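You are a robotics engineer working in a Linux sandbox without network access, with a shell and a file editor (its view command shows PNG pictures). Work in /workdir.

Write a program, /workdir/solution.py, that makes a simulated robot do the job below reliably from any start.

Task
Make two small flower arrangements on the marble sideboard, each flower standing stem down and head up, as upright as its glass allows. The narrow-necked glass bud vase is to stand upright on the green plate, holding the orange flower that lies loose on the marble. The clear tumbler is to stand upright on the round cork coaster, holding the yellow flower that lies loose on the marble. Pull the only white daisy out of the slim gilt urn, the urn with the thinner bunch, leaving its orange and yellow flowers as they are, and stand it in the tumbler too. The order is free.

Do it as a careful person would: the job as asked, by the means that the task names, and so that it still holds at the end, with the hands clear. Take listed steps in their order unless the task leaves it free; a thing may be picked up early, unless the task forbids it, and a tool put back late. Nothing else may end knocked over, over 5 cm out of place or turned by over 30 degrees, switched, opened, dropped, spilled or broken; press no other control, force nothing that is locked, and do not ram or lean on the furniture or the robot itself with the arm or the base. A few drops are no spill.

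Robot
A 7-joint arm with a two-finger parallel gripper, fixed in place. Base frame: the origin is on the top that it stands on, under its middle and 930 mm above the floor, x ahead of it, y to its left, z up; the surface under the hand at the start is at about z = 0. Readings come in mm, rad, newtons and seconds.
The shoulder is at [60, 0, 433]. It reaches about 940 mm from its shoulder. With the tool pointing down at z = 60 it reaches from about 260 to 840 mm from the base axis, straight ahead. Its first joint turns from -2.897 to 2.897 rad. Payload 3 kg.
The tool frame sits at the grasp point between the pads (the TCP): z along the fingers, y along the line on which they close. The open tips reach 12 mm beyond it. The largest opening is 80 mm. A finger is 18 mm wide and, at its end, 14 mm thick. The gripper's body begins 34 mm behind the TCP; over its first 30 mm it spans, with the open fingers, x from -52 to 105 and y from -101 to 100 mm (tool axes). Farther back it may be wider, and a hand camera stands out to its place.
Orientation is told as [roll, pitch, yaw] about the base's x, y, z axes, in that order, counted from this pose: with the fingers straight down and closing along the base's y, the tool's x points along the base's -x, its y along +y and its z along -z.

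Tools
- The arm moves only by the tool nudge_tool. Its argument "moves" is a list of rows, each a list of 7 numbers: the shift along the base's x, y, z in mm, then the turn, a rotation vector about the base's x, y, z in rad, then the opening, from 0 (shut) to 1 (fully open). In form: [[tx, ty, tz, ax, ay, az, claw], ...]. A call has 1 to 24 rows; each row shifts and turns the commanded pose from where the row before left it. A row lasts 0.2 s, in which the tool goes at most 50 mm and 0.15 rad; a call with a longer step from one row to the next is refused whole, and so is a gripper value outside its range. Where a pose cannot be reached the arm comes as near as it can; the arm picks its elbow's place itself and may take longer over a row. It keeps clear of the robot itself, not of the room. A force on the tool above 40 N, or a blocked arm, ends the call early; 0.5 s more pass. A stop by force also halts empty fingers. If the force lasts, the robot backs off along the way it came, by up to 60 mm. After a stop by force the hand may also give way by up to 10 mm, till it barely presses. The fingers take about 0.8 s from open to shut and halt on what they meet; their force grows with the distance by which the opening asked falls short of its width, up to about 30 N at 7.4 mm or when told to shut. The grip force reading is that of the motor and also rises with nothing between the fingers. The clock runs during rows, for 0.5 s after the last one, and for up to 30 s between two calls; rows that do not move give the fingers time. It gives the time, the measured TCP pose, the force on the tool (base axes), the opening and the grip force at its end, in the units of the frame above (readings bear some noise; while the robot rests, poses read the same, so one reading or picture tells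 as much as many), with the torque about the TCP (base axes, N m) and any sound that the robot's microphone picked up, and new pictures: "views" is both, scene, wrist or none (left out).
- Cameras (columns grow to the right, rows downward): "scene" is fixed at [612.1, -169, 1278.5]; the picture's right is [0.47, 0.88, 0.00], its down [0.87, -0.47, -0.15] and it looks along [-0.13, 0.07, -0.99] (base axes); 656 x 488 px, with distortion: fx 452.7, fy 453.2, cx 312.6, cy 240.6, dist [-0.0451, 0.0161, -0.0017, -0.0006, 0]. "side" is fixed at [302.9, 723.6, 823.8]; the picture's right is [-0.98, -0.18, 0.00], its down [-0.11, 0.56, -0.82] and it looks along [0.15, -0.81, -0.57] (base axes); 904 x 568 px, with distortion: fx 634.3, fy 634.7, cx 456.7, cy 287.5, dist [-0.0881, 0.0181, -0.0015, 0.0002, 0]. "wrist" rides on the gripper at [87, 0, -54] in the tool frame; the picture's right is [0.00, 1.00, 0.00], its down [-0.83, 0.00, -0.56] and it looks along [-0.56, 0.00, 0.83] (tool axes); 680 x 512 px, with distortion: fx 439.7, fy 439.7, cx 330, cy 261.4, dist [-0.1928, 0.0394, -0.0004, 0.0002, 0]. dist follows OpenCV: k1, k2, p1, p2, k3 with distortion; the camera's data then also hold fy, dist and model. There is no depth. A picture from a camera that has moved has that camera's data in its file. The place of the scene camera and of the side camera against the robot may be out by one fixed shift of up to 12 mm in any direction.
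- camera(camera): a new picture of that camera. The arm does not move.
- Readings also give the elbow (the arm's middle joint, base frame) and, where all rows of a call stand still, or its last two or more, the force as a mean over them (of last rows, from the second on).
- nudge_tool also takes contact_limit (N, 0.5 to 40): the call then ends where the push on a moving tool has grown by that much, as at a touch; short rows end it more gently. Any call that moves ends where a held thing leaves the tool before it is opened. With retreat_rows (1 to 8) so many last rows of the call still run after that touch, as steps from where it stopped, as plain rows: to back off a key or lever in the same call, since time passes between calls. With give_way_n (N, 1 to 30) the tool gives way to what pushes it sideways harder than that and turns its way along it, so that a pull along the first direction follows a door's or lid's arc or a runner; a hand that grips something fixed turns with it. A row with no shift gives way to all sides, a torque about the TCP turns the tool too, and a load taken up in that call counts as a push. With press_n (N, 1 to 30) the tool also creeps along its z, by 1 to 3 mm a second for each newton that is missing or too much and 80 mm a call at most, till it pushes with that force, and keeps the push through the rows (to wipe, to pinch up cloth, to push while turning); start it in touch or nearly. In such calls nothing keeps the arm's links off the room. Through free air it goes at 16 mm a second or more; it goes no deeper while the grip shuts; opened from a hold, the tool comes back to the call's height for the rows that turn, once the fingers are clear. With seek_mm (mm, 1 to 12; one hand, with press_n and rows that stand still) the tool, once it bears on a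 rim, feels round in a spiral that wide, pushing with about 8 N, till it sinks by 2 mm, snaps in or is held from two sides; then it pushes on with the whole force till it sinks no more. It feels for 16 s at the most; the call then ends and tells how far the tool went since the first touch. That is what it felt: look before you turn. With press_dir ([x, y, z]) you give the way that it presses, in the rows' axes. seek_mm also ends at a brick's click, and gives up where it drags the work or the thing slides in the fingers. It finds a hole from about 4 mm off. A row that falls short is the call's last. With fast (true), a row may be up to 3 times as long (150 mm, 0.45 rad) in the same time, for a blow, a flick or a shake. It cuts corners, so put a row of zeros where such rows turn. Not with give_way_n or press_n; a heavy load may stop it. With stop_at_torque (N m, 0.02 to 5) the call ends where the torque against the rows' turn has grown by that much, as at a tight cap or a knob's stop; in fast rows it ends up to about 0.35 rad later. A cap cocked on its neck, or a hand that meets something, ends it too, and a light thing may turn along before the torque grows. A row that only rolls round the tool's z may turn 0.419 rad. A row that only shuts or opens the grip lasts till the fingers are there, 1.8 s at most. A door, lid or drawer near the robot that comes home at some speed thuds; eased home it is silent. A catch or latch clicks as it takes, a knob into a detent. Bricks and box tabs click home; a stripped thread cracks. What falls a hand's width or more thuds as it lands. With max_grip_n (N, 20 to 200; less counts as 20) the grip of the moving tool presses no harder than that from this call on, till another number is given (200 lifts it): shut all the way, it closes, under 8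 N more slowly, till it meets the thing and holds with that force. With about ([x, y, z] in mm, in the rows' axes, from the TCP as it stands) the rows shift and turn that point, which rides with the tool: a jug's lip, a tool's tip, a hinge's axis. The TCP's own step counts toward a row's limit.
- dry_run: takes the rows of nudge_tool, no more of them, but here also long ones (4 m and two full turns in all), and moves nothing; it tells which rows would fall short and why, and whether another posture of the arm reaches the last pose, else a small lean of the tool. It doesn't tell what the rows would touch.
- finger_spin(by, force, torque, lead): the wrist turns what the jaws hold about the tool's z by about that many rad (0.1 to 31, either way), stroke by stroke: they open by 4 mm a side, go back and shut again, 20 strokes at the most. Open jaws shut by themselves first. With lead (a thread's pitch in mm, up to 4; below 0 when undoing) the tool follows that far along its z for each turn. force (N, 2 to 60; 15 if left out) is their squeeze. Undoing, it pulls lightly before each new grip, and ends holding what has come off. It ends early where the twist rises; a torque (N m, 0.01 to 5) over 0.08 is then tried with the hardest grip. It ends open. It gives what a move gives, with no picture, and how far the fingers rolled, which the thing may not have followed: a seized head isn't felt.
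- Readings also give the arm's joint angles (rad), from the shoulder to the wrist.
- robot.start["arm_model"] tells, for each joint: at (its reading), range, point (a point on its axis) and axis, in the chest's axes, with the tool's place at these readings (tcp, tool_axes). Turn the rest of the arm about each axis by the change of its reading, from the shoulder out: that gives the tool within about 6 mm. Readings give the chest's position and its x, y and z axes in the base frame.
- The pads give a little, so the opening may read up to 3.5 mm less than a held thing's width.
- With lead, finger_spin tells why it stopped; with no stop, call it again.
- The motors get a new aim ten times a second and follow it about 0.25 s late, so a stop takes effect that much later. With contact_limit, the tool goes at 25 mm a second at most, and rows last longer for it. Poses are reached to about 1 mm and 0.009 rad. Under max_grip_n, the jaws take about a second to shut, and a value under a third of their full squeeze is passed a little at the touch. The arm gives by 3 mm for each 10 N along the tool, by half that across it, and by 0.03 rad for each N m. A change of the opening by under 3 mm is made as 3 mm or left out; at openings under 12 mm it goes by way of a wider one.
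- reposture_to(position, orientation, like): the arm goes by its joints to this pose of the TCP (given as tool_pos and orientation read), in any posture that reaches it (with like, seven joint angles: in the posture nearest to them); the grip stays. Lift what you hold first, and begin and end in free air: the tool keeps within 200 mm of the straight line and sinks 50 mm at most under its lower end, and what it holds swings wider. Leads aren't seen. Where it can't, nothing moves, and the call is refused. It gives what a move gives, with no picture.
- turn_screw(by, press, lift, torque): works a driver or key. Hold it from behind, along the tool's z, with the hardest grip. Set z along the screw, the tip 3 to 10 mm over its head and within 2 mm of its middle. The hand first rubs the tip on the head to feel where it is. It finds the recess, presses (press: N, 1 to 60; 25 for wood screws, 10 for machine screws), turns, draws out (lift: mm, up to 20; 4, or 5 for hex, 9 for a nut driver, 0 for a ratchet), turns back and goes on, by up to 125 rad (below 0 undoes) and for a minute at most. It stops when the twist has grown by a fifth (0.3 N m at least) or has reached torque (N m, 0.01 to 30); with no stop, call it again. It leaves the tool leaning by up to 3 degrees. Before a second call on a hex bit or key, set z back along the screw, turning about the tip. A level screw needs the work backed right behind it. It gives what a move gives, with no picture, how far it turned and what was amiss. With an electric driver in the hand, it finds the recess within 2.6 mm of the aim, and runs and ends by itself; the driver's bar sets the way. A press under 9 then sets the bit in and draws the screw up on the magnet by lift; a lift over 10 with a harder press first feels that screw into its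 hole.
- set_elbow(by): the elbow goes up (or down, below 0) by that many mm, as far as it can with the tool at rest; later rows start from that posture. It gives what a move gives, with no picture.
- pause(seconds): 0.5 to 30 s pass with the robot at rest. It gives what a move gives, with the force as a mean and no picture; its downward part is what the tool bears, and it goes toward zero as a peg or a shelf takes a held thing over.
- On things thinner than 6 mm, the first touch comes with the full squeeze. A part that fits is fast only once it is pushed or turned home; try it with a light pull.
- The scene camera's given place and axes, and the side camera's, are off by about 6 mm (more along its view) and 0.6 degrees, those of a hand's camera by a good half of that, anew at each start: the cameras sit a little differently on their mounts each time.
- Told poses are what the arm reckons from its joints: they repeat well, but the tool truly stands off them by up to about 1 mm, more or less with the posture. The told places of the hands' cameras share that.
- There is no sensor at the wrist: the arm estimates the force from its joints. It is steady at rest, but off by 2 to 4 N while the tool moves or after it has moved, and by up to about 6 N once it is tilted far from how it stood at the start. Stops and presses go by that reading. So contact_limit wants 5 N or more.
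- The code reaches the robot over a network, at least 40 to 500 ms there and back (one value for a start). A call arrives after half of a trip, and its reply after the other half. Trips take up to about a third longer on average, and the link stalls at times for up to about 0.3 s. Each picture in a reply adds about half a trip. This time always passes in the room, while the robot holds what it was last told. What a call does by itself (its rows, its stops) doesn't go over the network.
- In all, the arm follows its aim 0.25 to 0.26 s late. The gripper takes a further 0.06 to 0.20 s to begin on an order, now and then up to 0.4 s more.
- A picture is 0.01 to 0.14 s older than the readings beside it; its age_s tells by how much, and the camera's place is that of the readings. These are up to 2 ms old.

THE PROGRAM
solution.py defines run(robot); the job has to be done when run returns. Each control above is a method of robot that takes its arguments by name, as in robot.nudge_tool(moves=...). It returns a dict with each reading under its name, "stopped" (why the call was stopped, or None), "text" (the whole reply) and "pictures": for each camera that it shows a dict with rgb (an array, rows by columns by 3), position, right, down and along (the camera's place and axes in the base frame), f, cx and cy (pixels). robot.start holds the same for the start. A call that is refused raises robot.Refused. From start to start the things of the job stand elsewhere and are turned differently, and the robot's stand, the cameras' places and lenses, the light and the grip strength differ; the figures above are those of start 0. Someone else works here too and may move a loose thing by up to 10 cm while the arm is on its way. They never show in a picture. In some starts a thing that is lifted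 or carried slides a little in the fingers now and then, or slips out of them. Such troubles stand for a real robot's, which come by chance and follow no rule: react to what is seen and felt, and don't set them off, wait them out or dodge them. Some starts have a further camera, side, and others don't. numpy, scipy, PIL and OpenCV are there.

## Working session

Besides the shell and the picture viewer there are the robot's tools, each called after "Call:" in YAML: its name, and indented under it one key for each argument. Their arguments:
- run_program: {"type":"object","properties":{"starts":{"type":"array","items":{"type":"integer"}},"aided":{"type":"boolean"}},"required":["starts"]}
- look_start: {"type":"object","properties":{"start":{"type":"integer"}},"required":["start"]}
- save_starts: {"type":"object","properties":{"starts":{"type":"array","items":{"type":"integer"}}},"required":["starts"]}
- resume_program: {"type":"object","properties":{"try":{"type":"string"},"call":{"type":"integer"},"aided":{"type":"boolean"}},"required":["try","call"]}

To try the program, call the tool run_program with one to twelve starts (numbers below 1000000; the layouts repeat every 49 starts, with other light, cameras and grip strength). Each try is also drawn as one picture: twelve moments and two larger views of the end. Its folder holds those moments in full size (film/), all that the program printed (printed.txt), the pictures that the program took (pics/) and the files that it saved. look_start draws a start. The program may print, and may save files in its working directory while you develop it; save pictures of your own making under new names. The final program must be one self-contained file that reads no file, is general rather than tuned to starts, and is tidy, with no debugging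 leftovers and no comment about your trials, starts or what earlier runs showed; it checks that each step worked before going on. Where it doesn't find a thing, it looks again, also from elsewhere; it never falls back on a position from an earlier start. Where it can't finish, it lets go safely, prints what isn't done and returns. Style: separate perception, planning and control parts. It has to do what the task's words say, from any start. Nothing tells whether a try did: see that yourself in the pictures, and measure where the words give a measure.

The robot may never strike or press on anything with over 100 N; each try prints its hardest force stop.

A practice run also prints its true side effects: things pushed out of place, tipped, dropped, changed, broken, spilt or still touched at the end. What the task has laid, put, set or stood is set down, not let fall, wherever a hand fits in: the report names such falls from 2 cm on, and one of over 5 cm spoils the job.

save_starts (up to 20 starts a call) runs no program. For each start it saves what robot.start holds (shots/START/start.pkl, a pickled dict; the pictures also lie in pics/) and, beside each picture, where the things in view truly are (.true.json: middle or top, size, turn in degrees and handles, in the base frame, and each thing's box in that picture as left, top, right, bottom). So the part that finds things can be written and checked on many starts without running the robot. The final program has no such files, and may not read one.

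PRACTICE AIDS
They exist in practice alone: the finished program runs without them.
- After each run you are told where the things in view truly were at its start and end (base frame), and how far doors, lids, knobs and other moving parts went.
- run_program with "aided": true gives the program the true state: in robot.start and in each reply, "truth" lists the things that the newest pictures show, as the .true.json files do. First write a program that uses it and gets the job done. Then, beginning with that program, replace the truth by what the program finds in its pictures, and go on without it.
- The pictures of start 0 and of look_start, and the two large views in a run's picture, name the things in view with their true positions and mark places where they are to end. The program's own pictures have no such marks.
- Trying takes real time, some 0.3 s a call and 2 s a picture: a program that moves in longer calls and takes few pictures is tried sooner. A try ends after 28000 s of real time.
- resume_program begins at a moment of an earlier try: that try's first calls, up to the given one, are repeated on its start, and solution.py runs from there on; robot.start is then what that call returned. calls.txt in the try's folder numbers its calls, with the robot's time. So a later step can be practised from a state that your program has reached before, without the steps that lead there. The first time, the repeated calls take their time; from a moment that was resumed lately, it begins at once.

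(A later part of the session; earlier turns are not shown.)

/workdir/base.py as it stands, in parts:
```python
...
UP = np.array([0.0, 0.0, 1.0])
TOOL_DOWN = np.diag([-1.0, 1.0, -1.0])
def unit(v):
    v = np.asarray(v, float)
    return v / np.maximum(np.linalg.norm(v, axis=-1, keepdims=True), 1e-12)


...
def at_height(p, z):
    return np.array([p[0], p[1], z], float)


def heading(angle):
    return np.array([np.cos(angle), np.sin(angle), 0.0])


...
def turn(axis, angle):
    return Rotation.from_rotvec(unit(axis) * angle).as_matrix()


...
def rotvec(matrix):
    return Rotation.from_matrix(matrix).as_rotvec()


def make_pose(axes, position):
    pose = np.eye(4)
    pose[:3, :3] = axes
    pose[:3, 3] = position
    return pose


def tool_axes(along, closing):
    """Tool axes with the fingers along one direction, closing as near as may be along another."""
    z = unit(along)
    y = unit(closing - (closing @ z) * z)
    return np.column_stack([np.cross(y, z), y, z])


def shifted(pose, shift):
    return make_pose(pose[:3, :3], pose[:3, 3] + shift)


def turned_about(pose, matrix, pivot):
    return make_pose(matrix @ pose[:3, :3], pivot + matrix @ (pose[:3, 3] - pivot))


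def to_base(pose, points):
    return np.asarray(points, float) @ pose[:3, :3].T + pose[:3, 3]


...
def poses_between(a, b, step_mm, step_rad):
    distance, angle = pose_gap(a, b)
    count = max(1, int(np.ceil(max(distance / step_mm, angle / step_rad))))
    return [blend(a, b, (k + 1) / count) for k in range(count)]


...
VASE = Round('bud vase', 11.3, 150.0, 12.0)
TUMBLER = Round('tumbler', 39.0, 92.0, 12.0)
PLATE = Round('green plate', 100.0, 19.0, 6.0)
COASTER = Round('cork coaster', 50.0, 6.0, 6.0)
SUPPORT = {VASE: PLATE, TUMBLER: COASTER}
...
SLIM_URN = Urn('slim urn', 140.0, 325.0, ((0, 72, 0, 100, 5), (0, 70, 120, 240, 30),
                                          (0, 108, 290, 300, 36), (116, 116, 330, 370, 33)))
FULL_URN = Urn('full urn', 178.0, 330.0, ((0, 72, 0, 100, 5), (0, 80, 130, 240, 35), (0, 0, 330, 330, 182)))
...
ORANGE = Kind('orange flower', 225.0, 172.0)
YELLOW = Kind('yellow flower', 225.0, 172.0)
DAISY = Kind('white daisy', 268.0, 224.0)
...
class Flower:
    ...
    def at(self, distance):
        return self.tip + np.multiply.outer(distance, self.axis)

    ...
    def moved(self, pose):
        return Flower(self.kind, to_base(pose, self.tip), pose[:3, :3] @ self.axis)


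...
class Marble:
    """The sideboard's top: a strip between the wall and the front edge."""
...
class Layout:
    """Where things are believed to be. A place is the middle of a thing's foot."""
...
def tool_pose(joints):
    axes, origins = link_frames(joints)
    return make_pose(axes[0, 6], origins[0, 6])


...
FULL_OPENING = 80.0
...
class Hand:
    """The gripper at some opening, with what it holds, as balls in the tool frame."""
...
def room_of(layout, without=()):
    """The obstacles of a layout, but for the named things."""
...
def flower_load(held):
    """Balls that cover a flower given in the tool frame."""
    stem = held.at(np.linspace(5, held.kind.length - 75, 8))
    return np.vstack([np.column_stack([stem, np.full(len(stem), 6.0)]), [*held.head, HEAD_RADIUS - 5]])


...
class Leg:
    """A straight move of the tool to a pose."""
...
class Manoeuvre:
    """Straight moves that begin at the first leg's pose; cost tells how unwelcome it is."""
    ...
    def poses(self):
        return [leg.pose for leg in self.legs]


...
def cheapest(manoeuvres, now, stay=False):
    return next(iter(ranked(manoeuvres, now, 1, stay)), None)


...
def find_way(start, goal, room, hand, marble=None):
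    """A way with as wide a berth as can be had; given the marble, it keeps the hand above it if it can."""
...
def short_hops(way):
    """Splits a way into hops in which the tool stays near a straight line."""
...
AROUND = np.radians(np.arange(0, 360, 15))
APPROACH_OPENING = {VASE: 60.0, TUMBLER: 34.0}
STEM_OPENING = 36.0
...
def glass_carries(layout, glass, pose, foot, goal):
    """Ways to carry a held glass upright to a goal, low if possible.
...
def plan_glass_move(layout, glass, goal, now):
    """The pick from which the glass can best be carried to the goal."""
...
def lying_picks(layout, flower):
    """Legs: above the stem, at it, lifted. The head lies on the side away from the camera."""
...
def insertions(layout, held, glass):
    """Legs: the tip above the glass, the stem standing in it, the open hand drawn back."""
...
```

```bash
cd /workdir; cat summ2.py truelay.py feas.py mont.py dev.py x/common.py x/e2.py
```

```text
import pickle,json,glob,os,numpy as np
def truth(i):
    th={}
    for f in glob.glob(f'shots/{i}/pics/*.true.json'):
        for t in json.load(open(f))['things']:
            th[(t['name'],tuple(t.get('centre',t.get('top'))))]=t
    return th
if __name__=='__main__':
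  for i in sorted(int(x) for x in os.listdir('shots')):
    s=pickle.load(open(f'shots/{i}/start.pkl','rb'))
    th=truth(i)
    d=[t for k,t in th.items() if k[0]=='silk daisy'][0]
    a=np.radians(d['yaw']-180 if d['yaw']>0 else d['yaw']+180)
    R=np.array([[np.cos(a),-np.sin(a)],[np.sin(a),np.cos(a)]])
    o=np.array(d['centre'][:2])
    f=lambda p:np.round(R.T@(np.array(p[:2])-o)).astype(int).tolist()
    g=lambda n:[(f(k[1]),int(np.hypot(*k[1][:2]))) for k,t in th.items() if k[0]==n and ('centre' in t or n in('coaster','side plate'))]
    print(i,int(np.degrees(a)),'base',f([0,0]),'V',*g('bud vase'),'T',*g('tumbler'),'C',*g('coaster'),'P',*g('side plate'),'F',*sorted(x[0] for x in g('spare silk marigold')),len(s['pictures']), set(k[0] for k in th)-{'bud vase','tumbler','coaster','side plate','spare silk marigold','silk daisy','silk marigold'}, f(s['pictures']['scene']['position']),f(s['tool_pos']))
from summ2 import truth
import numpy as np
def true_layout(B,i=None,things=None):
    th=list(truth(i).values()) if things is None else things
    d=[t for t in th if t['name']=='silk daisy' and np.hypot(*t['centre'][:2])<450][0]
    a=np.radians(d['yaw']-180 if d['yaw']>0 else d['yaw']+180); a=np.round(a/(np.pi/4))*np.pi/4
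    F=B.make_pose(B.turn(B.UP,a),[*d['centre'][:2],0]); tb=lambda p:B.to_base(F,p)
    out=F[:3,1]; L=B.Layout(B.Marble(out,tb([0,-300,0])@out,tb([0,392,0])@out))
    L.urns={B.SLIM_URN:tb([38,-28,0]),B.FULL_URN:tb([884,88,0])}
    for t in th:
        for n,k in (('bud vase',B.VASE),('tumbler',B.TUMBLER),('side plate',B.PLATE),('coaster',B.COASTER)):
            if t['name']==n: L.places[k]=B.at_height(t.get('centre',t.get('top')),0)
    ax=B.unit(F[:3,:3]@[0,224,20])
    L.flowers={B.YELLOW:B.Flower(B.YELLOW,tb([122,105,2.5]),ax),B.ORANGE:B.Flower(B.ORANGE,tb([242,105,2.5]),ax)}
    tip=tb([27,-20,184]);L.flowers[B.DAISY]=B.Flower(B.DAISY,tip,B.unit(tb([-3,2,450])-tip))
    return L,F
import base as B,sys,time
from base import *
from truelay import true_layout
np.set_printoptions(precision=2,suppress=True,linewidth=200)
def gaps(m):
    q=m.joints[None];a,h=clearance(q,m.legs[0].room,m.legs[0].hand);a=a[0];h=h[0];mg=joint_margin(q)[0];b=q[0,3]
    for x,y in zip(m.legs,m.legs[1:]):
        tr,_=follow(q,poses_between(x.pose,y.pose,25,.15));q=tr[-1];A,H=clearance(tr[:,0],y.room,y.hand);a=min(a,A.min());h=min(h,H.min());mg=min(mg,joint_margin(tr).min());b=min(b,tr[...,3].min())
    z=F[:3,:3].T@m.legs[1].pose[:3,2]
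    return f'cost {m.cost:.1f} arm {a:.0f} hand {h:.0f} jm {mg:.2f} q4 {b:.2f} az {np.degrees(bearing(z)):.0f} tilt {np.degrees(np.arccos(-z[2])):.0f} q {m.joints}'
for i in map(int,sys.argv[1:]):
    L,F=true_layout(B,i);q=np.array([0,-.5,0,2.1,0,1.5,0.]);print('start',i)
    def go(name,m,hand,marble=None):
        global q,t
        if m is None: print('   ',name,'NONE');return False
        t1=time.time();w=find_way(q,m.joints,room_of(L,[k for k in held]),hand,marble)
        print('   ',name,gaps(m),'way',w and len(w),w and round(sum(norm(b-a) for a,b in zip(w,w[1:])),1),f't {t1-t:.1f} {time.time()-t1:.1f}');q=m.last_joints;t=time.time();return True
    t=time.time();held=[]
    for g in (VASE,TUMBLER):
        goal=L.places[SUPPORT[g]]+UP*6
        m=plan_glass_move(L,g,goal,q)
        if go(g.name,m,Hand(60)):
            c=cheapest(glass_carries(L,g,m.poses[3],L.places[g]+UP*18,goal),q,stay=True);print('       carry',gaps(c)[:44],'h',round(c.poses[1][2,3]-m.poses[2][2,3]));q=c.last_joints
        L.places[g]=goal
    for k,g in ((ORANGE,VASE),(YELLOW,TUMBLER),(DAISY,TUMBLER)):
        held=[];f=L.flowers[k];m=cheapest(daisy_picks(L) if k is DAISY else lying_picks(L,f),q)
        if not go(k.name,m,Hand(36)): continue
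        h=f.moved(np.linalg.inv(m.poses[1]));held=[k]
        m=cheapest(insertions(L,h,g),q)
        if go('  insert',m,Hand(5,flower_load(h)),L.marble): L.flowers[k]=m.note
import sys,cv2,numpy as np
def mont(files,cols,out,scale=1.0,labels=None):
    ims=[cv2.imread(f) if isinstance(f,str) else f for f in files]
    ims=[cv2.resize(i,None,fx=scale,fy=scale,interpolation=cv2.INTER_AREA if scale<1 else cv2.INTER_CUBIC) for i in ims]
    h=max(i.shape[0] for i in ims);w=max(i.shape[1] for i in ims)
    rows=(len(ims)+cols-1)//cols
    M=np.zeros((rows*h,cols*w,3),np.uint8)
    for k,i in enumerate(ims):
        r,c=divmod(k,cols);M[r*h:r*h+i.shape[0],c*w:c*w+i.shape[1]]=i
        if labels: cv2.putText(M,str(labels[k]),(c*w+5,r*h+18),0,0.6,(255,0,255),2)
    cv2.imwrite(out,M)
if __name__=='__main__':
    mont(sys.argv[4:],int(sys.argv[2]),sys.argv[1],float(sys.argv[3]),[f.split('/')[-1][:-4] if 'shots' not in f else f.split('/')[1] for f in sys.argv[4:]])
import json,cv2,numpy as np
def load(path,View):
    d=json.load(open(path[:-4]+'.json')); d['rgb']=cv2.imread(path)[:,:,::-1]; return View(d)
def crop(path,x0,y0,x1,y1,s,grid=20,gamma=1):
    im=cv2.imread(path)[y0:y1,x0:x1]
    im=(255*(im/255.)**gamma).astype(np.uint8)
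    im=cv2.resize(im,None,fx=s,fy=s,interpolation=cv2.INTER_CUBIC)
    for x in range((x0//grid+1)*grid,x1,grid):
        X=int((x-x0+.5)*s);cv2.line(im,(X,0),(X,8),(255,0,255),1);cv2.putText(im,str(x),(X-12,20),0,.35,(255,0,255))
    for y in range((y0//grid+1)*grid,y1,grid):
        Y=int((y-y0+.5)*s);cv2.line(im,(0,Y),(8,Y),(255,0,255),1);cv2.putText(im,str(y),(10,Y+4),0,.35,(255,0,255))
    return im

import pickle
CAM_P=np.array([86.7,0,-53.7]); CAM_A=unit([-0.5622,0,0.827])
def euler(pose): return Rotation.from_matrix(pose[:3,:3]@TOOL_DOWN).as_euler('xyz').tolist()
def read_pose(r): return make_pose(Rotation.from_euler('xyz',r['orientation']).as_matrix()@TOOL_DOWN, r['tool_pos'])
def view_pose(eye,target,right):
    a=unit(np.array(target,float)-eye); y=unit(right-(right@a)*a)
    R=np.column_stack([np.cross(y,a),y,a])@np.column_stack([np.cross([0,1,0],CAM_A),[0,1,0],CAM_A]).T
    return make_pose(R,np.array(eye,float)-R@CAM_P)
class X:
    def __init__(s,robot): s.r=robot; s.last=robot.start; s.log=[]
    def q(s): return np.array(s.last['joint angles'])
    def pose(s): return read_pose(s.last)
    def go(s,pose,like=None):
        Q=postures(pose)
        if not len(Q): print('no ik',pose[:3,3]); return False
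        ref=s.q() if like is None else np.array(like)
        q=Q[np.argmin(((Q-ref)**2).sum(1)-2*np.minimum(joint_margin(Q),.4))]
        t=s.last['time_s']
        try: s.last=s.r.reposture_to(position=pose[:3,3].tolist(),orientation=euler(pose),like=q.tolist())
        except s.r.Refused as e: print('refused',e,q.round(2)); return False
        print('go',q.round(2),'dq',(s.q()-q).round(2),'gap',np.round(pose_gap(pose,s.pose()),3),'t',round(s.last['time_s']-t,1),s.last['stopped'])
        return True
    def line(s,pose,claw,mm=25,rad=.08,extra=0,**kw):
        a=s.pose(); P=poses_between(a,pose,mm,rad); rows=[]
        for p in P:
            rows.append([*(p[:3,3]-a[:3,3]),*rotvec(p[:3,:3]@a[:3,:3].T),claw]); a=p
        rows+=[[0]*6+[claw]]*extra
        pred=follow(s.q(),P)[0][-1,0]
        for k in range(0,len(rows),24):
            s.last=s.r.nudge_tool(moves=[[float(v) for v in r] for r in rows[k:k+24]],views='none',**kw)
            if s.last['stopped']: break
        print('line',s.q().round(2),'dq',(s.q()-pred).round(2),'gap',np.round(pose_gap(pose,s.pose()),3),s.last['stopped'],s.last['opening'],s.last['grip_force'],s.last['ft_force'])
    def pic(s,*cams):
        for c in cams:
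            r=s.r.camera(camera=c); s.log.append((c,{k:v for k,v in s.last.items() if k!='pictures'},r))
    def save(s): pickle.dump(s.log,open('log.pkl','wb'))
def run(robot):
    x=X(robot); Y=np.array([0,1.,0]); XX=np.array([1.,0,0])
    x.go(make_pose(TOOL_DOWN,[450,0,600]))
    s=View(robot.start['pictures']['side']); c=s.eye+s.axes[:,2]*330+s.axes[:,1]*60
    x.go(make_pose(tool_axes(s.axes[:,1],s.axes[:,0]),c),like=[1,0,0,1.8,0,1.5,0]); x.pic('side','scene')
    x.go(make_pose(tool_axes(s.axes[:,1],s.axes[:,2]),c)); x.pic('side')
    x.line(x.pose(),0.06,extra=5); x.pic('wrist')
    x.go(make_pose(tool_axes(s.axes[:,1],-s.axes[:,0]),c)); x.pic('side')
    x.line(x.pose(),0.3,extra=5); x.pic('side','wrist')
    x.go(make_pose(TOOL_DOWN,[450,100,500]),like=[1,0,-.8,2,0,1.5,0])
    x.line(x.pose(),1,extra=10)
    x.line(shifted(x.pose(),[0,0,-100]),1)
    x.line(shifted(x.pose(),[200,0,-100]),1)
    x.line(shifted(x.pose(),[0,100,0]),1,mm=5)
    x.go(make_pose(tool_axes(unit([.5,1,-.2]),unit([-1,.5,0])),[640,200,330]),like=[0,.5,0,1.8,1.5,1.5,-1]); x.pic('side','scene','wrist')
    x.line(shifted(x.pose(),[0,0,-140]),1); x.pic('side')
    x.line(shifted(x.pose(),[0,0,140]),1,contact_limit=6)
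    x.line(turned_about(x.pose(),turn(UP,-.6),x.pose()[:3,3]),1); x.pic('side')
    x.save()
```

View /workdir/start0/pics/000_side.png

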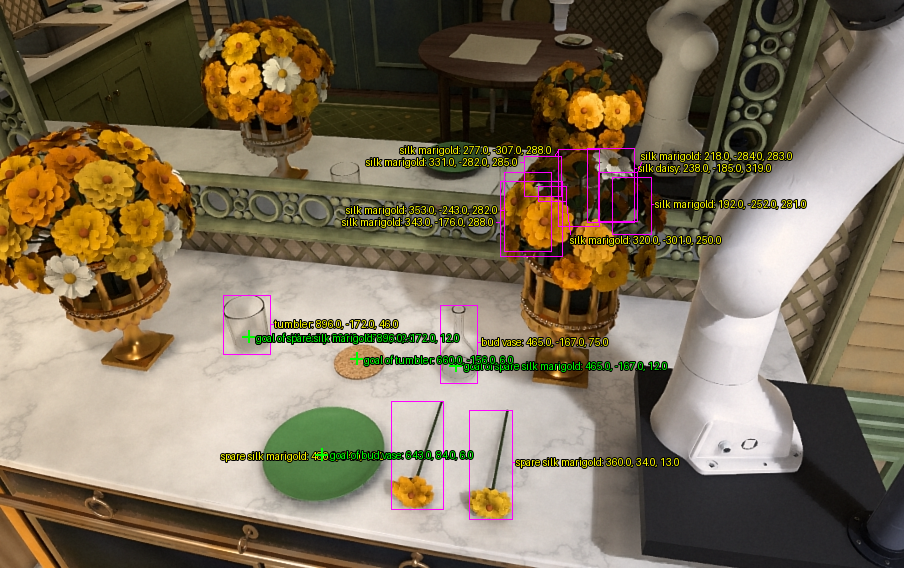

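View /workdir/start0/pics/000_scene.png

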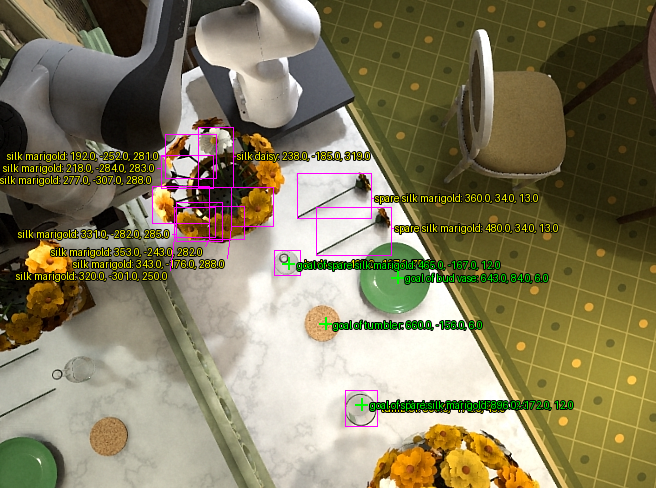

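```bash
cd /workdir; ls runs/004_start0 runs/004_start0/pics v; cat shots/0/pics/*side*.true.json | head -c 3000; cat x/e1.py
```

```text
runs/004_start0:
calls.txt
film
film.png
log.pkl
pics
printed.txt
solution.py

runs/004_start0/pics:
000_scene.json
000_scene.png
000_side.json
000_side.png
000_wrist.json
000_wrist.png
002_scene.json
002_scene.png
003_side.json
003_side.png
004_wrist.json
004_wrist.png
006_wrist.json
006_wrist.png
007_side.json
007_side.png
010_wrist.json
010_wrist.png
011_side.json
011_side.png
013_wrist.json
013_wrist.png
014_side.json
014_side.png
017_wrist.json
017_wrist.png
018_side.json
018_side.png
020_wrist.json
020_wrist.png
021_side.json
021_side.png
024_wrist.json
024_wrist.png
026_wrist.json
026_wrist.png
027_side.json
027_side.png
030_wrist.json
030_wrist.png
031_side.json
031_side.png
033_wrist.json
033_wrist.png
035_side.json
035_side.png

v:
a.png
b.png
{"time_s": 0.0, "things": [{"name": "spare silk marigold", "centre": [480.0, 34.0, 13.0], "size": [47.0, 45.0, 230.0], "yaw": 180.0, "tilt": 85, "foot_top_z": [-20.0, 45.0], "box": [391, 401, 443, 509]}, {"name": "bud vase", "top": [465.0, -167.0, 12.0], "size": [47.0, 47.0], "yaw": -162.0}, {"name": "bud vase", "centre": [465.0, -167.0, 75.0], "size": [69.0, 69.0, 150.0], "yaw": -162.0, "tilt": 0, "foot_top_z": [0.0, 150.0], "box": [440, 305, 477, 383]}, {"name": "side plate", "top": [643.0, 84.0, 6.0], "size": [117.0, 117.0], "yaw": -171.0}, {"name": "tumbler", "centre": [896.0, -172.0, 46.0], "size": [80.0, 78.0, 92.0], "yaw": -65.0, "tilt": 0, "foot_top_z": [0.0, 92.0], "box": [223, 295, 270, 354]}, {"name": "coaster", "top": [660.0, -156.0, 6.0], "size": [80.0, 80.0], "yaw": -75.0}, {"name": "silk daisy", "centre": [238.0, -185.0, 319.0], "size": [51.0, 45.0, 269.0], "yaw": -180.0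, "tilt": 1, "foot_top_z": [184.0, 454.0], "box": [587, 148, 634, 222]}, {"name": "tumbler", "top": [896.0, -172.0, 12.0], "size": [49.0, 49.0], "yaw": -65.0}, {"name": "spare silk marigold", "centre": [360.0, 34.0, 13.0], "size": [47.0, 45.0, 230.0], "yaw": 180.0, "tilt": 85, "foot_top_z": [-20.0, 45.0], "box": [469, 410, 512, 519]}, {"name": "silk marigold", "centre": [277.0, -307.0, 288.0], "size": [59.0, 101.0, 208.0], "yaw": 180.0, "tilt": 1, "foot_top_z": [183.0, 393.0], "box": [558, 149, 599, 226]}, {"name": "silk marigold", "centre": [331.0, -282.0, 285.0], "size": [72.0, 86.0, 203.0], "yaw": 180.0, "tilt": 1, "foot_top_z": [183.0, 388.0], "box": [524, 156, 561, 196]}, {"name": "silk marigold", "centre": [353.0, -243.0, 282.0], "size": [80.0, 49.0, 195.0], "yaw": -180.0, "tilt": 1, "foot_top_z": [183.0, 380.0], "box": [504, 172, 551, 251]}, {"name": "silk marigold", "centre": [218.0, -284.0, 283.0], "size": [60.0, 89.0, 198.0], "yaw": -180.0, "tilt": 1, "foot_top_z": [183.0, 383.0], "box": [598, 172, 637, 221]}, {"name": "silk marigold", "centre": [343.0, -176.0, 288.0], "size": [95.0, 66.0, 209.0], "yaw": 180.0, "tilt": 1, "foot_top_z": [183.0, 394.0], "box": [500, 181, 562, 256]}, {"name": "silk marigold", "centre": [192.0, -252.0, 281.0], "size": [76.0, 61.0, 194.0], "yaw": 180.0, "tilt": 1, "foot_top_z": [183.0, 379.0], "box": [612, 177, 651, 234]}, {"name": "silk marigold", "centre": [320.0, -301.0, 250.0], "size": [51.0, 90.0, 133.0], "yaw": 180.0, "tilt": 1, "foot_top_z": [183.0, 318.0], "box": [538, 186, 566, 201]}]}def run(robot):
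    x=X(robot); Y=np.array([0,1.,0]); XX=np.array([1.,0,0])
    x.go(make_pose(TOOL_DOWN,[450,0,600])); print(x.last['text']); x.pic('scene','side','wrist'); print(x.log[-1][2]['text'], x.log[-1][2].keys())
    x.go(view_pose([420,40,300],[420,40,0],Y)); x.pic('wrist','side')
    x.go(view_pose([420,330,200],[420,120,20],-XX)); x.pic('wrist','side')
    x.go(view_pose([420,330,200],[420,120,20],XX)); x.pic('wrist','side')
    x.go(view_pose([520,40,330],[465,-167,90],XX)); x.pic('wrist','side')
    x.go(view_pose([640,-120,260],[896,-172,60],Y)); x.pic('wrist','side')
    x.go(view_pose([560,-40,600],[700,-40,0],Y)); x.pic('wrist')
    x.go(view_pose([400,0,600],[238,-185,420],unit([1,-1,0]))); x.pic('wrist','side')
    x.go(view_pose([420,-20,480],[238,-185,420],unit([1,-1,0]))); x.pic('wrist','side')
    x.go(view_pose([250,-185,700],[238,-185,420],Y)); x.pic('wrist','side')
    x.save()
```

```bash
cd /workdir; python3 mont.py v/a.png 3 0.75 runs/004_start0/pics/0{04,06,10,13,17,20,24,26,30}_wrist.png
```

```text
(no output)
```

View /workdir/v/a.png

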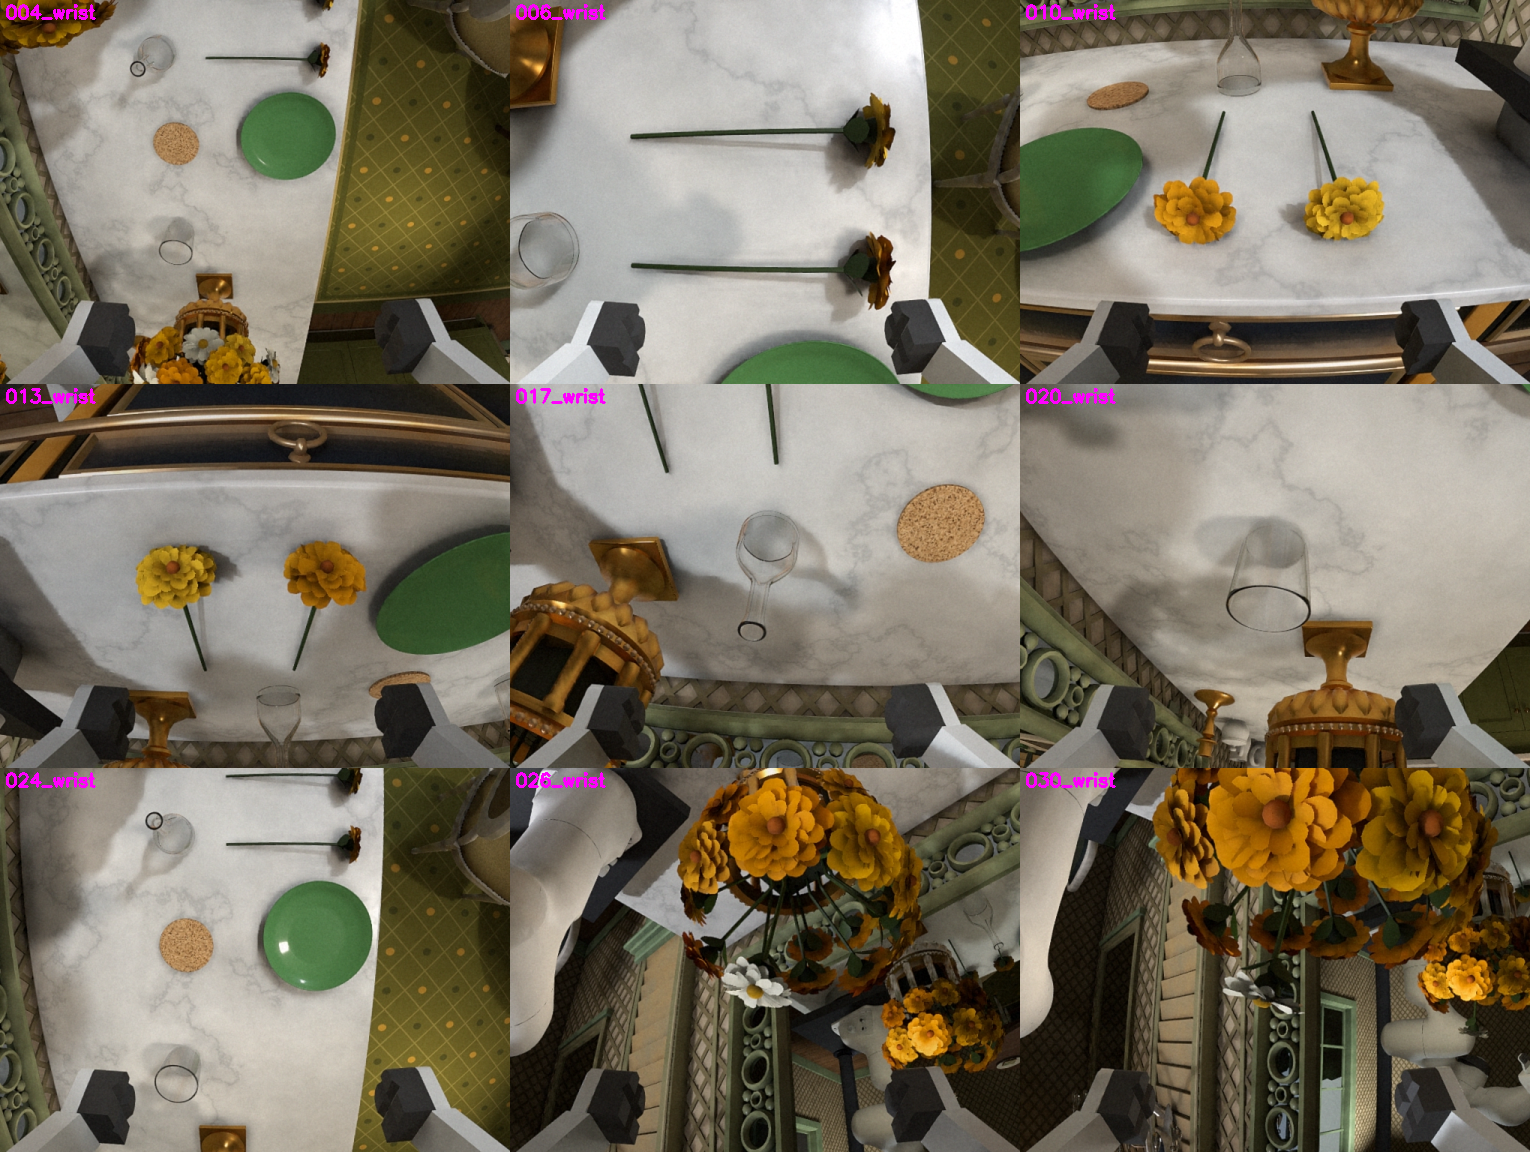

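```bash
cd /workdir; cat > src/40_control.py <<'EOF'
# =============================================================================
# Control: the robot's calls
# =============================================================================

class Setback(Exception):
    """A step did not go as planned."""


class Arm:
    """Moves the tool and keeps the newest readings."""

    def __init__(self, robot):
        self.robot = robot
        self.reading = robot.start
        self.asked_opening = FULL_OPENING

    @property
    def pose(self):
        axes = Rotation.from_euler('xyz', self.reading['orientation']).as_matrix() @ TOOL_DOWN
        return make_pose(axes, self.reading['tool_pos'])

    @property
    def joints(self):
        return np.array(self.reading['joint angles'], float)

    @property
    def opening(self):
        return float(self.reading['opening'])

    def send(self, steps, **limits):
        """Runs steps (shift and turn) as rows, and tells why they stopped early, if they did."""
        rows = [[float(v) for v in step] + [self.asked_opening / FULL_OPENING] for step in steps]
        for first in range(0, len(rows), 24):
            self.reading = self.robot.nudge_tool(moves=rows[first:first + 24], views='none', **limits)
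            if self.reading['stopped']:
                return self.reading['stopped']
        return None

    def glide(self, poses, step=25.0, contact=None):
        """Moves straight from pose to pose; with contact, a push of so many newtons ends the move."""
        steps, before = [], self.pose
        for goal in poses:
            for pose in poses_between(before, goal, step, step / 250):
                steps.append([*(pose[:3, 3] - before[:3, 3]), *rotvec(pose[:3, :3] @ before[:3, :3].T)])
                before = pose
        return self.send(steps, **({} if contact is None else {'contact_limit': contact}))

    def set_opening(self, opening):
        self.asked_opening = opening
        return self.send(np.zeros((4, 6)))

    def hop(self, joints):
        pose = tool_pose(joints)
        angles = Rotation.from_matrix(pose[:3, :3] @ TOOL_DOWN).as_euler('xyz')
        self.reading = self.robot.reposture_to(position=pose[:3, 3].tolist(), orientation=angles.tolist(),
                                               like=joints.tolist())
        return self.reading['stopped']
EOF
cat > x/e3.py <<'EOF'
import time
np.set_printoptions(precision=2,suppress=True,linewidth=200)
def true_layout(things):
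    th=things
    d=[t for t in th if t['name']=='silk daisy' and np.hypot(*t['centre'][:2])<450][0]
    a=np.radians(d['yaw']-180 if d['yaw']>0 else d['yaw']+180); a=np.round(a/(np.pi/4))*np.pi/4
    F=make_pose(turn(UP,a),[*d['centre'][:2],0]); tb=lambda p:to_base(F,p)
    out=F[:3,1]; L=Layout(Marble(out,tb([0,-300,0])@out,tb([0,392,0])@out))
    L.urns={SLIM_URN:tb([38,-28,0]),FULL_URN:tb([884,88,0])}
    for t in th:
        for n,k in (('bud vase',VASE),('tumbler',TUMBLER),('side plate',PLATE),('coaster',COASTER)):
            if t['name']==n: L.places[k]=at_height(t.get('centre',t.get('top')),0)
    ax=unit(F[:3,:3]@[0,224,20])
    L.flowers={YELLOW:Flower(YELLOW,tb([122,105,2.5]),ax),ORANGE:Flower(ORANGE,tb([242,105,2.5]),ax)}
    tip=tb([27,-20,184]);L.flowers[DAISY]=Flower(DAISY,tip,unit(tb([-3,2,450])-tip))
    return L,F
def things_of(r):
    t=r['truth']
    return t['things'] if isinstance(t,dict) else t
class E:
    def __init__(s,robot):
        s.r=robot; s.a=Arm(robot)
    def tell(s,tag,names=(),cams=('side',)):
        a=s.a; r=a.reading
        print(f"[{tag}] t {r['time_s']:.1f} pos {a.pose[:3,3]} open {r['opening']} grip {r['grip_force']} F {r['ft_force']} M {r['moment']} stop {r['stopped']}")
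        if 'sound' in r['text'].lower(): print('   ',r['text'])
        seen=set()
        for c in cams:
            p=s.r.camera(camera=c)
            for t in things_of(p):
                if t['name'] in names and 'centre' in t and str(t['centre']) not in seen:
                    seen.add(str(t['centre'])); print('     ',t['name'],t['centre'],'tilt',t['tilt'],'yaw',t['yaw'],t['foot_top_z'])
    def travel(s,m,room,hand,marble=None):
        w=find_way(s.a.joints,m.joints,room,hand,marble)
        for q in short_hops(w):
            st=s.a.hop(q)
            print('   hop',(s.a.joints-q),st)
            if st: print(s.a.reading['text'])
EOF
cat > x/e3run.py <<'EOF'
def run(robot):
    e=E(robot); a=e.a
    print(type(robot.start['truth']))
    L,F=true_layout(things_of(robot.start))
    for g,n in ((VASE,'bud vase'),(TUMBLER,'tumbler')):
        goal=L.places[SUPPORT[g]]+UP*6
        m=plan_glass_move(L,g,goal,a.joints)
        a.set_opening(APPROACH_OPENING[g])
        e.travel(m,room_of(L),Hand(APPROACH_OPENING[g]))
        e.tell('pre',[n],('wrist',))
        a.glide(m.poses[:3],10,contact=8); e.tell('at',[n],('wrist','side'))
        a.set_opening(0); e.tell('shut',[n],('wrist',))
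        print(a.reading['text'])
        a.glide([m.poses[3]],6); e.tell('lift',[n],('wrist','side'))
        c=cheapest(glass_carries(L,g,m.poses[3],L.places[g]+UP*18,goal),a.joints,stay=True)
        a.glide(c.poses[1:-3],15); e.tell('over',[n],('wrist','side'))
        a.glide([shifted(c.poses[-3],-UP*8)],4,contact=6); e.tell('down',[n],('wrist',))
        print(a.reading['text'], c.poses[-3][:3,3])
        a.set_opening(APPROACH_OPENING[g]); e.tell('open',[n],('wrist',))
        a.glide(c.poses[-2:],10); e.tell('left',[n],('wrist','side'))
        L.places[g]=goal
    for k,g in ((ORANGE,VASE),(YELLOW,TUMBLER)):
        n='spare silk marigold'
        f=L.flowers[k];m=cheapest(lying_picks(L,f),a.joints)
        a.set_opening(STEM_OPENING)
        e.travel(m,room_of(L),Hand(STEM_OPENING)); e.tell('pre',[n],('wrist',))
        a.glide(m.poses[:2],10,contact=8); e.tell('at',[n],('wrist',))
        a.set_opening(0); e.tell('shut',[n],('wrist',))
        h=f.moved(np.linalg.inv(a.pose))
        a.glide(m.poses[2:],10); e.tell('lift',[n],('wrist','side'))
        m=cheapest(insertions(L,h,g),a.joints)
        e.travel(m,room_of(L,[k]),Hand(5,flower_load(h)),L.marble)
        a.glide(m.poses[:1],10); e.tell('above',[n],('wrist','side'))
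        print('   expect',h.moved(a.pose).at(115), h.moved(a.pose).axis)
        a.glide(m.poses[1:2],5,contact=6); e.tell('in',[n],('wrist','side'))
        a.set_opening(STEM_OPENING); e.tell('open',[n],('wrist','side'))
        a.glide(m.poses[2:],10); e.tell('left',[n],('wrist','side'))
        L.flowers[k]=m.note
    n='silk daisy'
    d=L.flowers[DAISY]; room=room_of(L,[DAISY])
    opts=[]
    for az in AROUND:
        g=make_pose(tool_axes(-d.axis,heading(az)),d.at(266))
        opts.append(Manoeuvre([Leg(shifted(g,d.axis*60),room,Hand()),Leg(g,room,Hand()),Leg(shifted(g,UP*70),room,Hand()),Leg(shifted(g,UP*250),room,Hand())]))
    m=cheapest(opts,a.joints)
    a.set_opening(80); e.travel(m,room_of(L),Hand()); e.tell('pre',[n],('wrist','side'))
    a.glide(m.poses[:2],10,contact=8); e.tell('at',[n],('wrist','side'))
    a.set_opening(0); e.tell('shut',[n,'silk marigold'],('wrist','side'))
    a.glide(m.poses[2:3],5,contact=10); e.tell('out',[n,'silk marigold'],('wrist','side'))
    a.glide(m.poses[3:],10); e.tell('up',[n],('wrist','side'))
    a.glide([turned_about(a.pose,turn(a.pose[:3,1],.7),a.pose[:3,3])],10); e.tell('tilt',[n],('wrist','side'))
EOF
cat src/[0-4]*.py > base.py; cat base.py x/e3.py x/e3run.py > solution.py; python3 -c "import solution"
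```

```text
(no output)
```

Call:
run_program:
  starts: [0]
  aided: true

```text
start 0: the program ran to its end; ended at 185 s after 131 calls; force stops 0; side effects: urn right flower is still touched; picture: runs/006_start0/film.png
truly, at the start (base frame, mm): spare silk marigold middle [480.0, 34.0, 13.0], turned 180.0 degrees; bud vase top [465.0, -167.0, 12.0], turned -162.0 degrees; bud vase middle [465.0, -167.0, 75.0], turned -162.0 degrees; side plate top [643.0, 84.0, 6.0], turned -171.0 degrees; tumbler middle [896.0, -172.0, 46.0], turned -65.0 degrees; coaster top [660.0, -156.0, 6.0], turned -75.0 degrees; silk daisy middle [238.0, -185.0, 319.0], turned -180.0 degrees; tumbler top [896.0, -172.0, 12.0], turned -65.0 degrees; spare silk marigold middle [360.0, 34.0, 13.0], turned 180.0 degrees; silk marigold middle [277.0, -307.0, 288.0], turned 180.0 degrees; silk marigold middle [331.0, -282.0, 285.0], turned 180.0 degrees; silk marigold middle [353.0, -243.0, 282.0], turned -180.0 degrees; silk marigold middle [218.0, -284.0, 283.0], turned -180.0 degrees; silk marigold middle [343.0, -176.0, 288.0], turned 180.0 degrees; silk marigold middle [192.0, -252.0, 281.0], turned 180.0 degrees; silk marigold middle [320.0, -301.0, 250.0], turned 180.0 degrees
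truly, at the end (base frame, mm): spare silk marigold middle [645.0, 86.0, 133.0], turned 164.0 degrees; bud vase top [642.0, 85.0, 18.0], turned -162.0 degrees; bud vase middle [642.0, 85.0, 81.0], turned -162.0 degrees; side plate top [643.0, 84.0, 6.0], turned -171.0 degrees; tumbler middle [656.0, -162.0, 52.0], turned -70.0 degrees; coaster top [660.0, -156.0, 6.0], turned -75.0 degrees; silk daisy middle [261.0, -264.0, 602.0], turned -180.0 degrees; tumbler top [656.0, -162.0, 18.0], turned -70.0 degrees; spare silk marigold middle [696.0, -178.0, 109.0], turned 50.0 degrees; silk marigold middle [195.0, -183.0, 287.0], turned -180.0 degrees; silk marigold middle [323.0, -142.0, 289.0], turned -180.0 degrees; silk marigold middle [343.0, -176.0, 288.0], turned 180.0 degrees; silk marigold middle [192.0, -252.0, 281.0], turned 180.0 degrees; silk marigold middle [250.0, -128.0, 278.0], turned 180.0 degrees; silk marigold middle [218.0, -284.0, 283.0], turned -180.0 degrees; silk marigold middle [277.0, -307.0, 288.0], turned 180.0 degrees
truly, parts that move: drawer key turns from 0 (shut) to 90 (open) degrees: -0 at the start, -0 to -0 on the way, -0 at the end; silver drawer slides from 0 (shut) to 400 (open) mm: 0 at the start, 0 to 0 on the way, 0 at the end; silver drawer ring turns from 0 (shut) to 120 (open) degrees: 0 at the start, 0 to 0 on the way, 0 at the end
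1  0.    0.    0.   -0.01] None
   hop [ 0. -0. -0. -0.  0.  0. -0.] None
   hop [ 0.01 -0.01 -0.    0.   -0.    0.01  0.  ] None
   hop [-0.02  0.01  0.01  0.01  0.01 -0.02 -0.02] None
[pre] t 163.3 pos [ 228.3 -178.2  507.2] open 79.9 grip 0.1 F [-1.1, 1.4, -1.2] M [-0.01, -0.26, 0.0] stop None
      silk daisy [238.0, -185.0, 319.0] tilt 1 yaw -180.0 [184.0, 454.0]
[at] t 167.2 pos [ 235.4 -183.   446.9] open 79.9 grip 0.0 F [0.1, 0.9, -0.7] M [0.01, -0.05, -0.03] stop None
      silk daisy [238.0, -185.0, 319.0] tilt 1 yaw -180.0 [184.0, 454.0]
[shut] t 170.1 pos [ 235.8 -182.9  446.8] open 20.0 grip 28.2 F [0.3, 1.2, -0.7] M [-0.06, -0.14, 0.02] stop None
      silk daisy [241.0, -185.0, 318.0] tilt 1 yaw 180.0 [183.0, 454.0]
      silk marigold [195.0, -183.0, 287.0] tilt 1 yaw -180.0 [183.0, 390.0]
      silk marigold [250.0, -128.0, 278.0] tilt 1 yaw 180.0 [183.0, 372.0]
      silk marigold [323.0, -142.0, 289.0] tilt 1 yaw -180.0 [183.0, 395.0]
      silk marigold [192.0, -252.0, 281.0] tilt 1 yaw 180.0 [183.0, 379.0]
      silk marigold [343.0, -176.0, 288.0] tilt 1 yaw 180.0 [183.0, 394.0]
      silk marigold [218.0, -284.0, 283.0] tilt 1 yaw -180.0 [183.0, 383.0]
      silk marigold [223.0, -134.0, 252.0] tilt 1 yaw 179.0 [183.0, 322.0]
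[out] t 174.3 pos [ 236.1 -182.7  517.4] open 19.7 grip 26.5 F [-2.2, 0.3, -1.0] M [0.09, -0.37, 0.0] stop None
      silk daisy [241.0, -184.0, 389.0] tilt 1 yaw 180.0 [254.0, 524.0]
      silk marigold [195.0, -183.0, 287.0] tilt 1 yaw -180.0 [183.0, 390.0]
      silk marigold [323.0, -142.0, 289.0] tilt 1 yaw -180.0 [183.0, 395.0]
      silk marigold [250.0, -128.0, 278.0] tilt 1 yaw 180.0 [183.0, 372.0]
      silk marigold [192.0, -252.0, 281.0] tilt 1 yaw 180.0 [183.0, 379.0]
      silk marigold [343.0, -176.0, 288.0] tilt 1 yaw 180.0 [183.0, 394.0]
      silk marigold [218.0, -284.0, 283.0] tilt 1 yaw -180.0 [183.0, 383.0]
      silk marigold [277.0, -307.0, 288.0] tilt 1 yaw 180.0 [183.0, 393.0]
      silk daisy [241.0, -185.0, 389.0] tilt 1 yaw 180.0 [254.0, 524.0]
[up] t 179.4 pos [ 235.3 -183.1  698.4] open 19.7 grip 26.8 F [-0.3, 1.1, -2.1] M [0.0, -0.11, -0.01] stop None
      silk daisy [241.0, -185.0, 570.0] tilt 1 yaw 180.0 [435.0, 705.0]
[tilt] t 184.3 pos [ 235.3 -183.2  698.4] open 19.7 grip 26.6 F [-0.2, 2.8, -2.1] M [-0.1, -0.09, -0.08] stop None
      silk daisy [260.0, -264.0, 602.0] tilt 41 yaw -180.0 [481.0, 723.0]
      silk daisy [261.0, -264.0, 602.0] tilt 41 yaw -180.0 [481.0, 723.0]
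```

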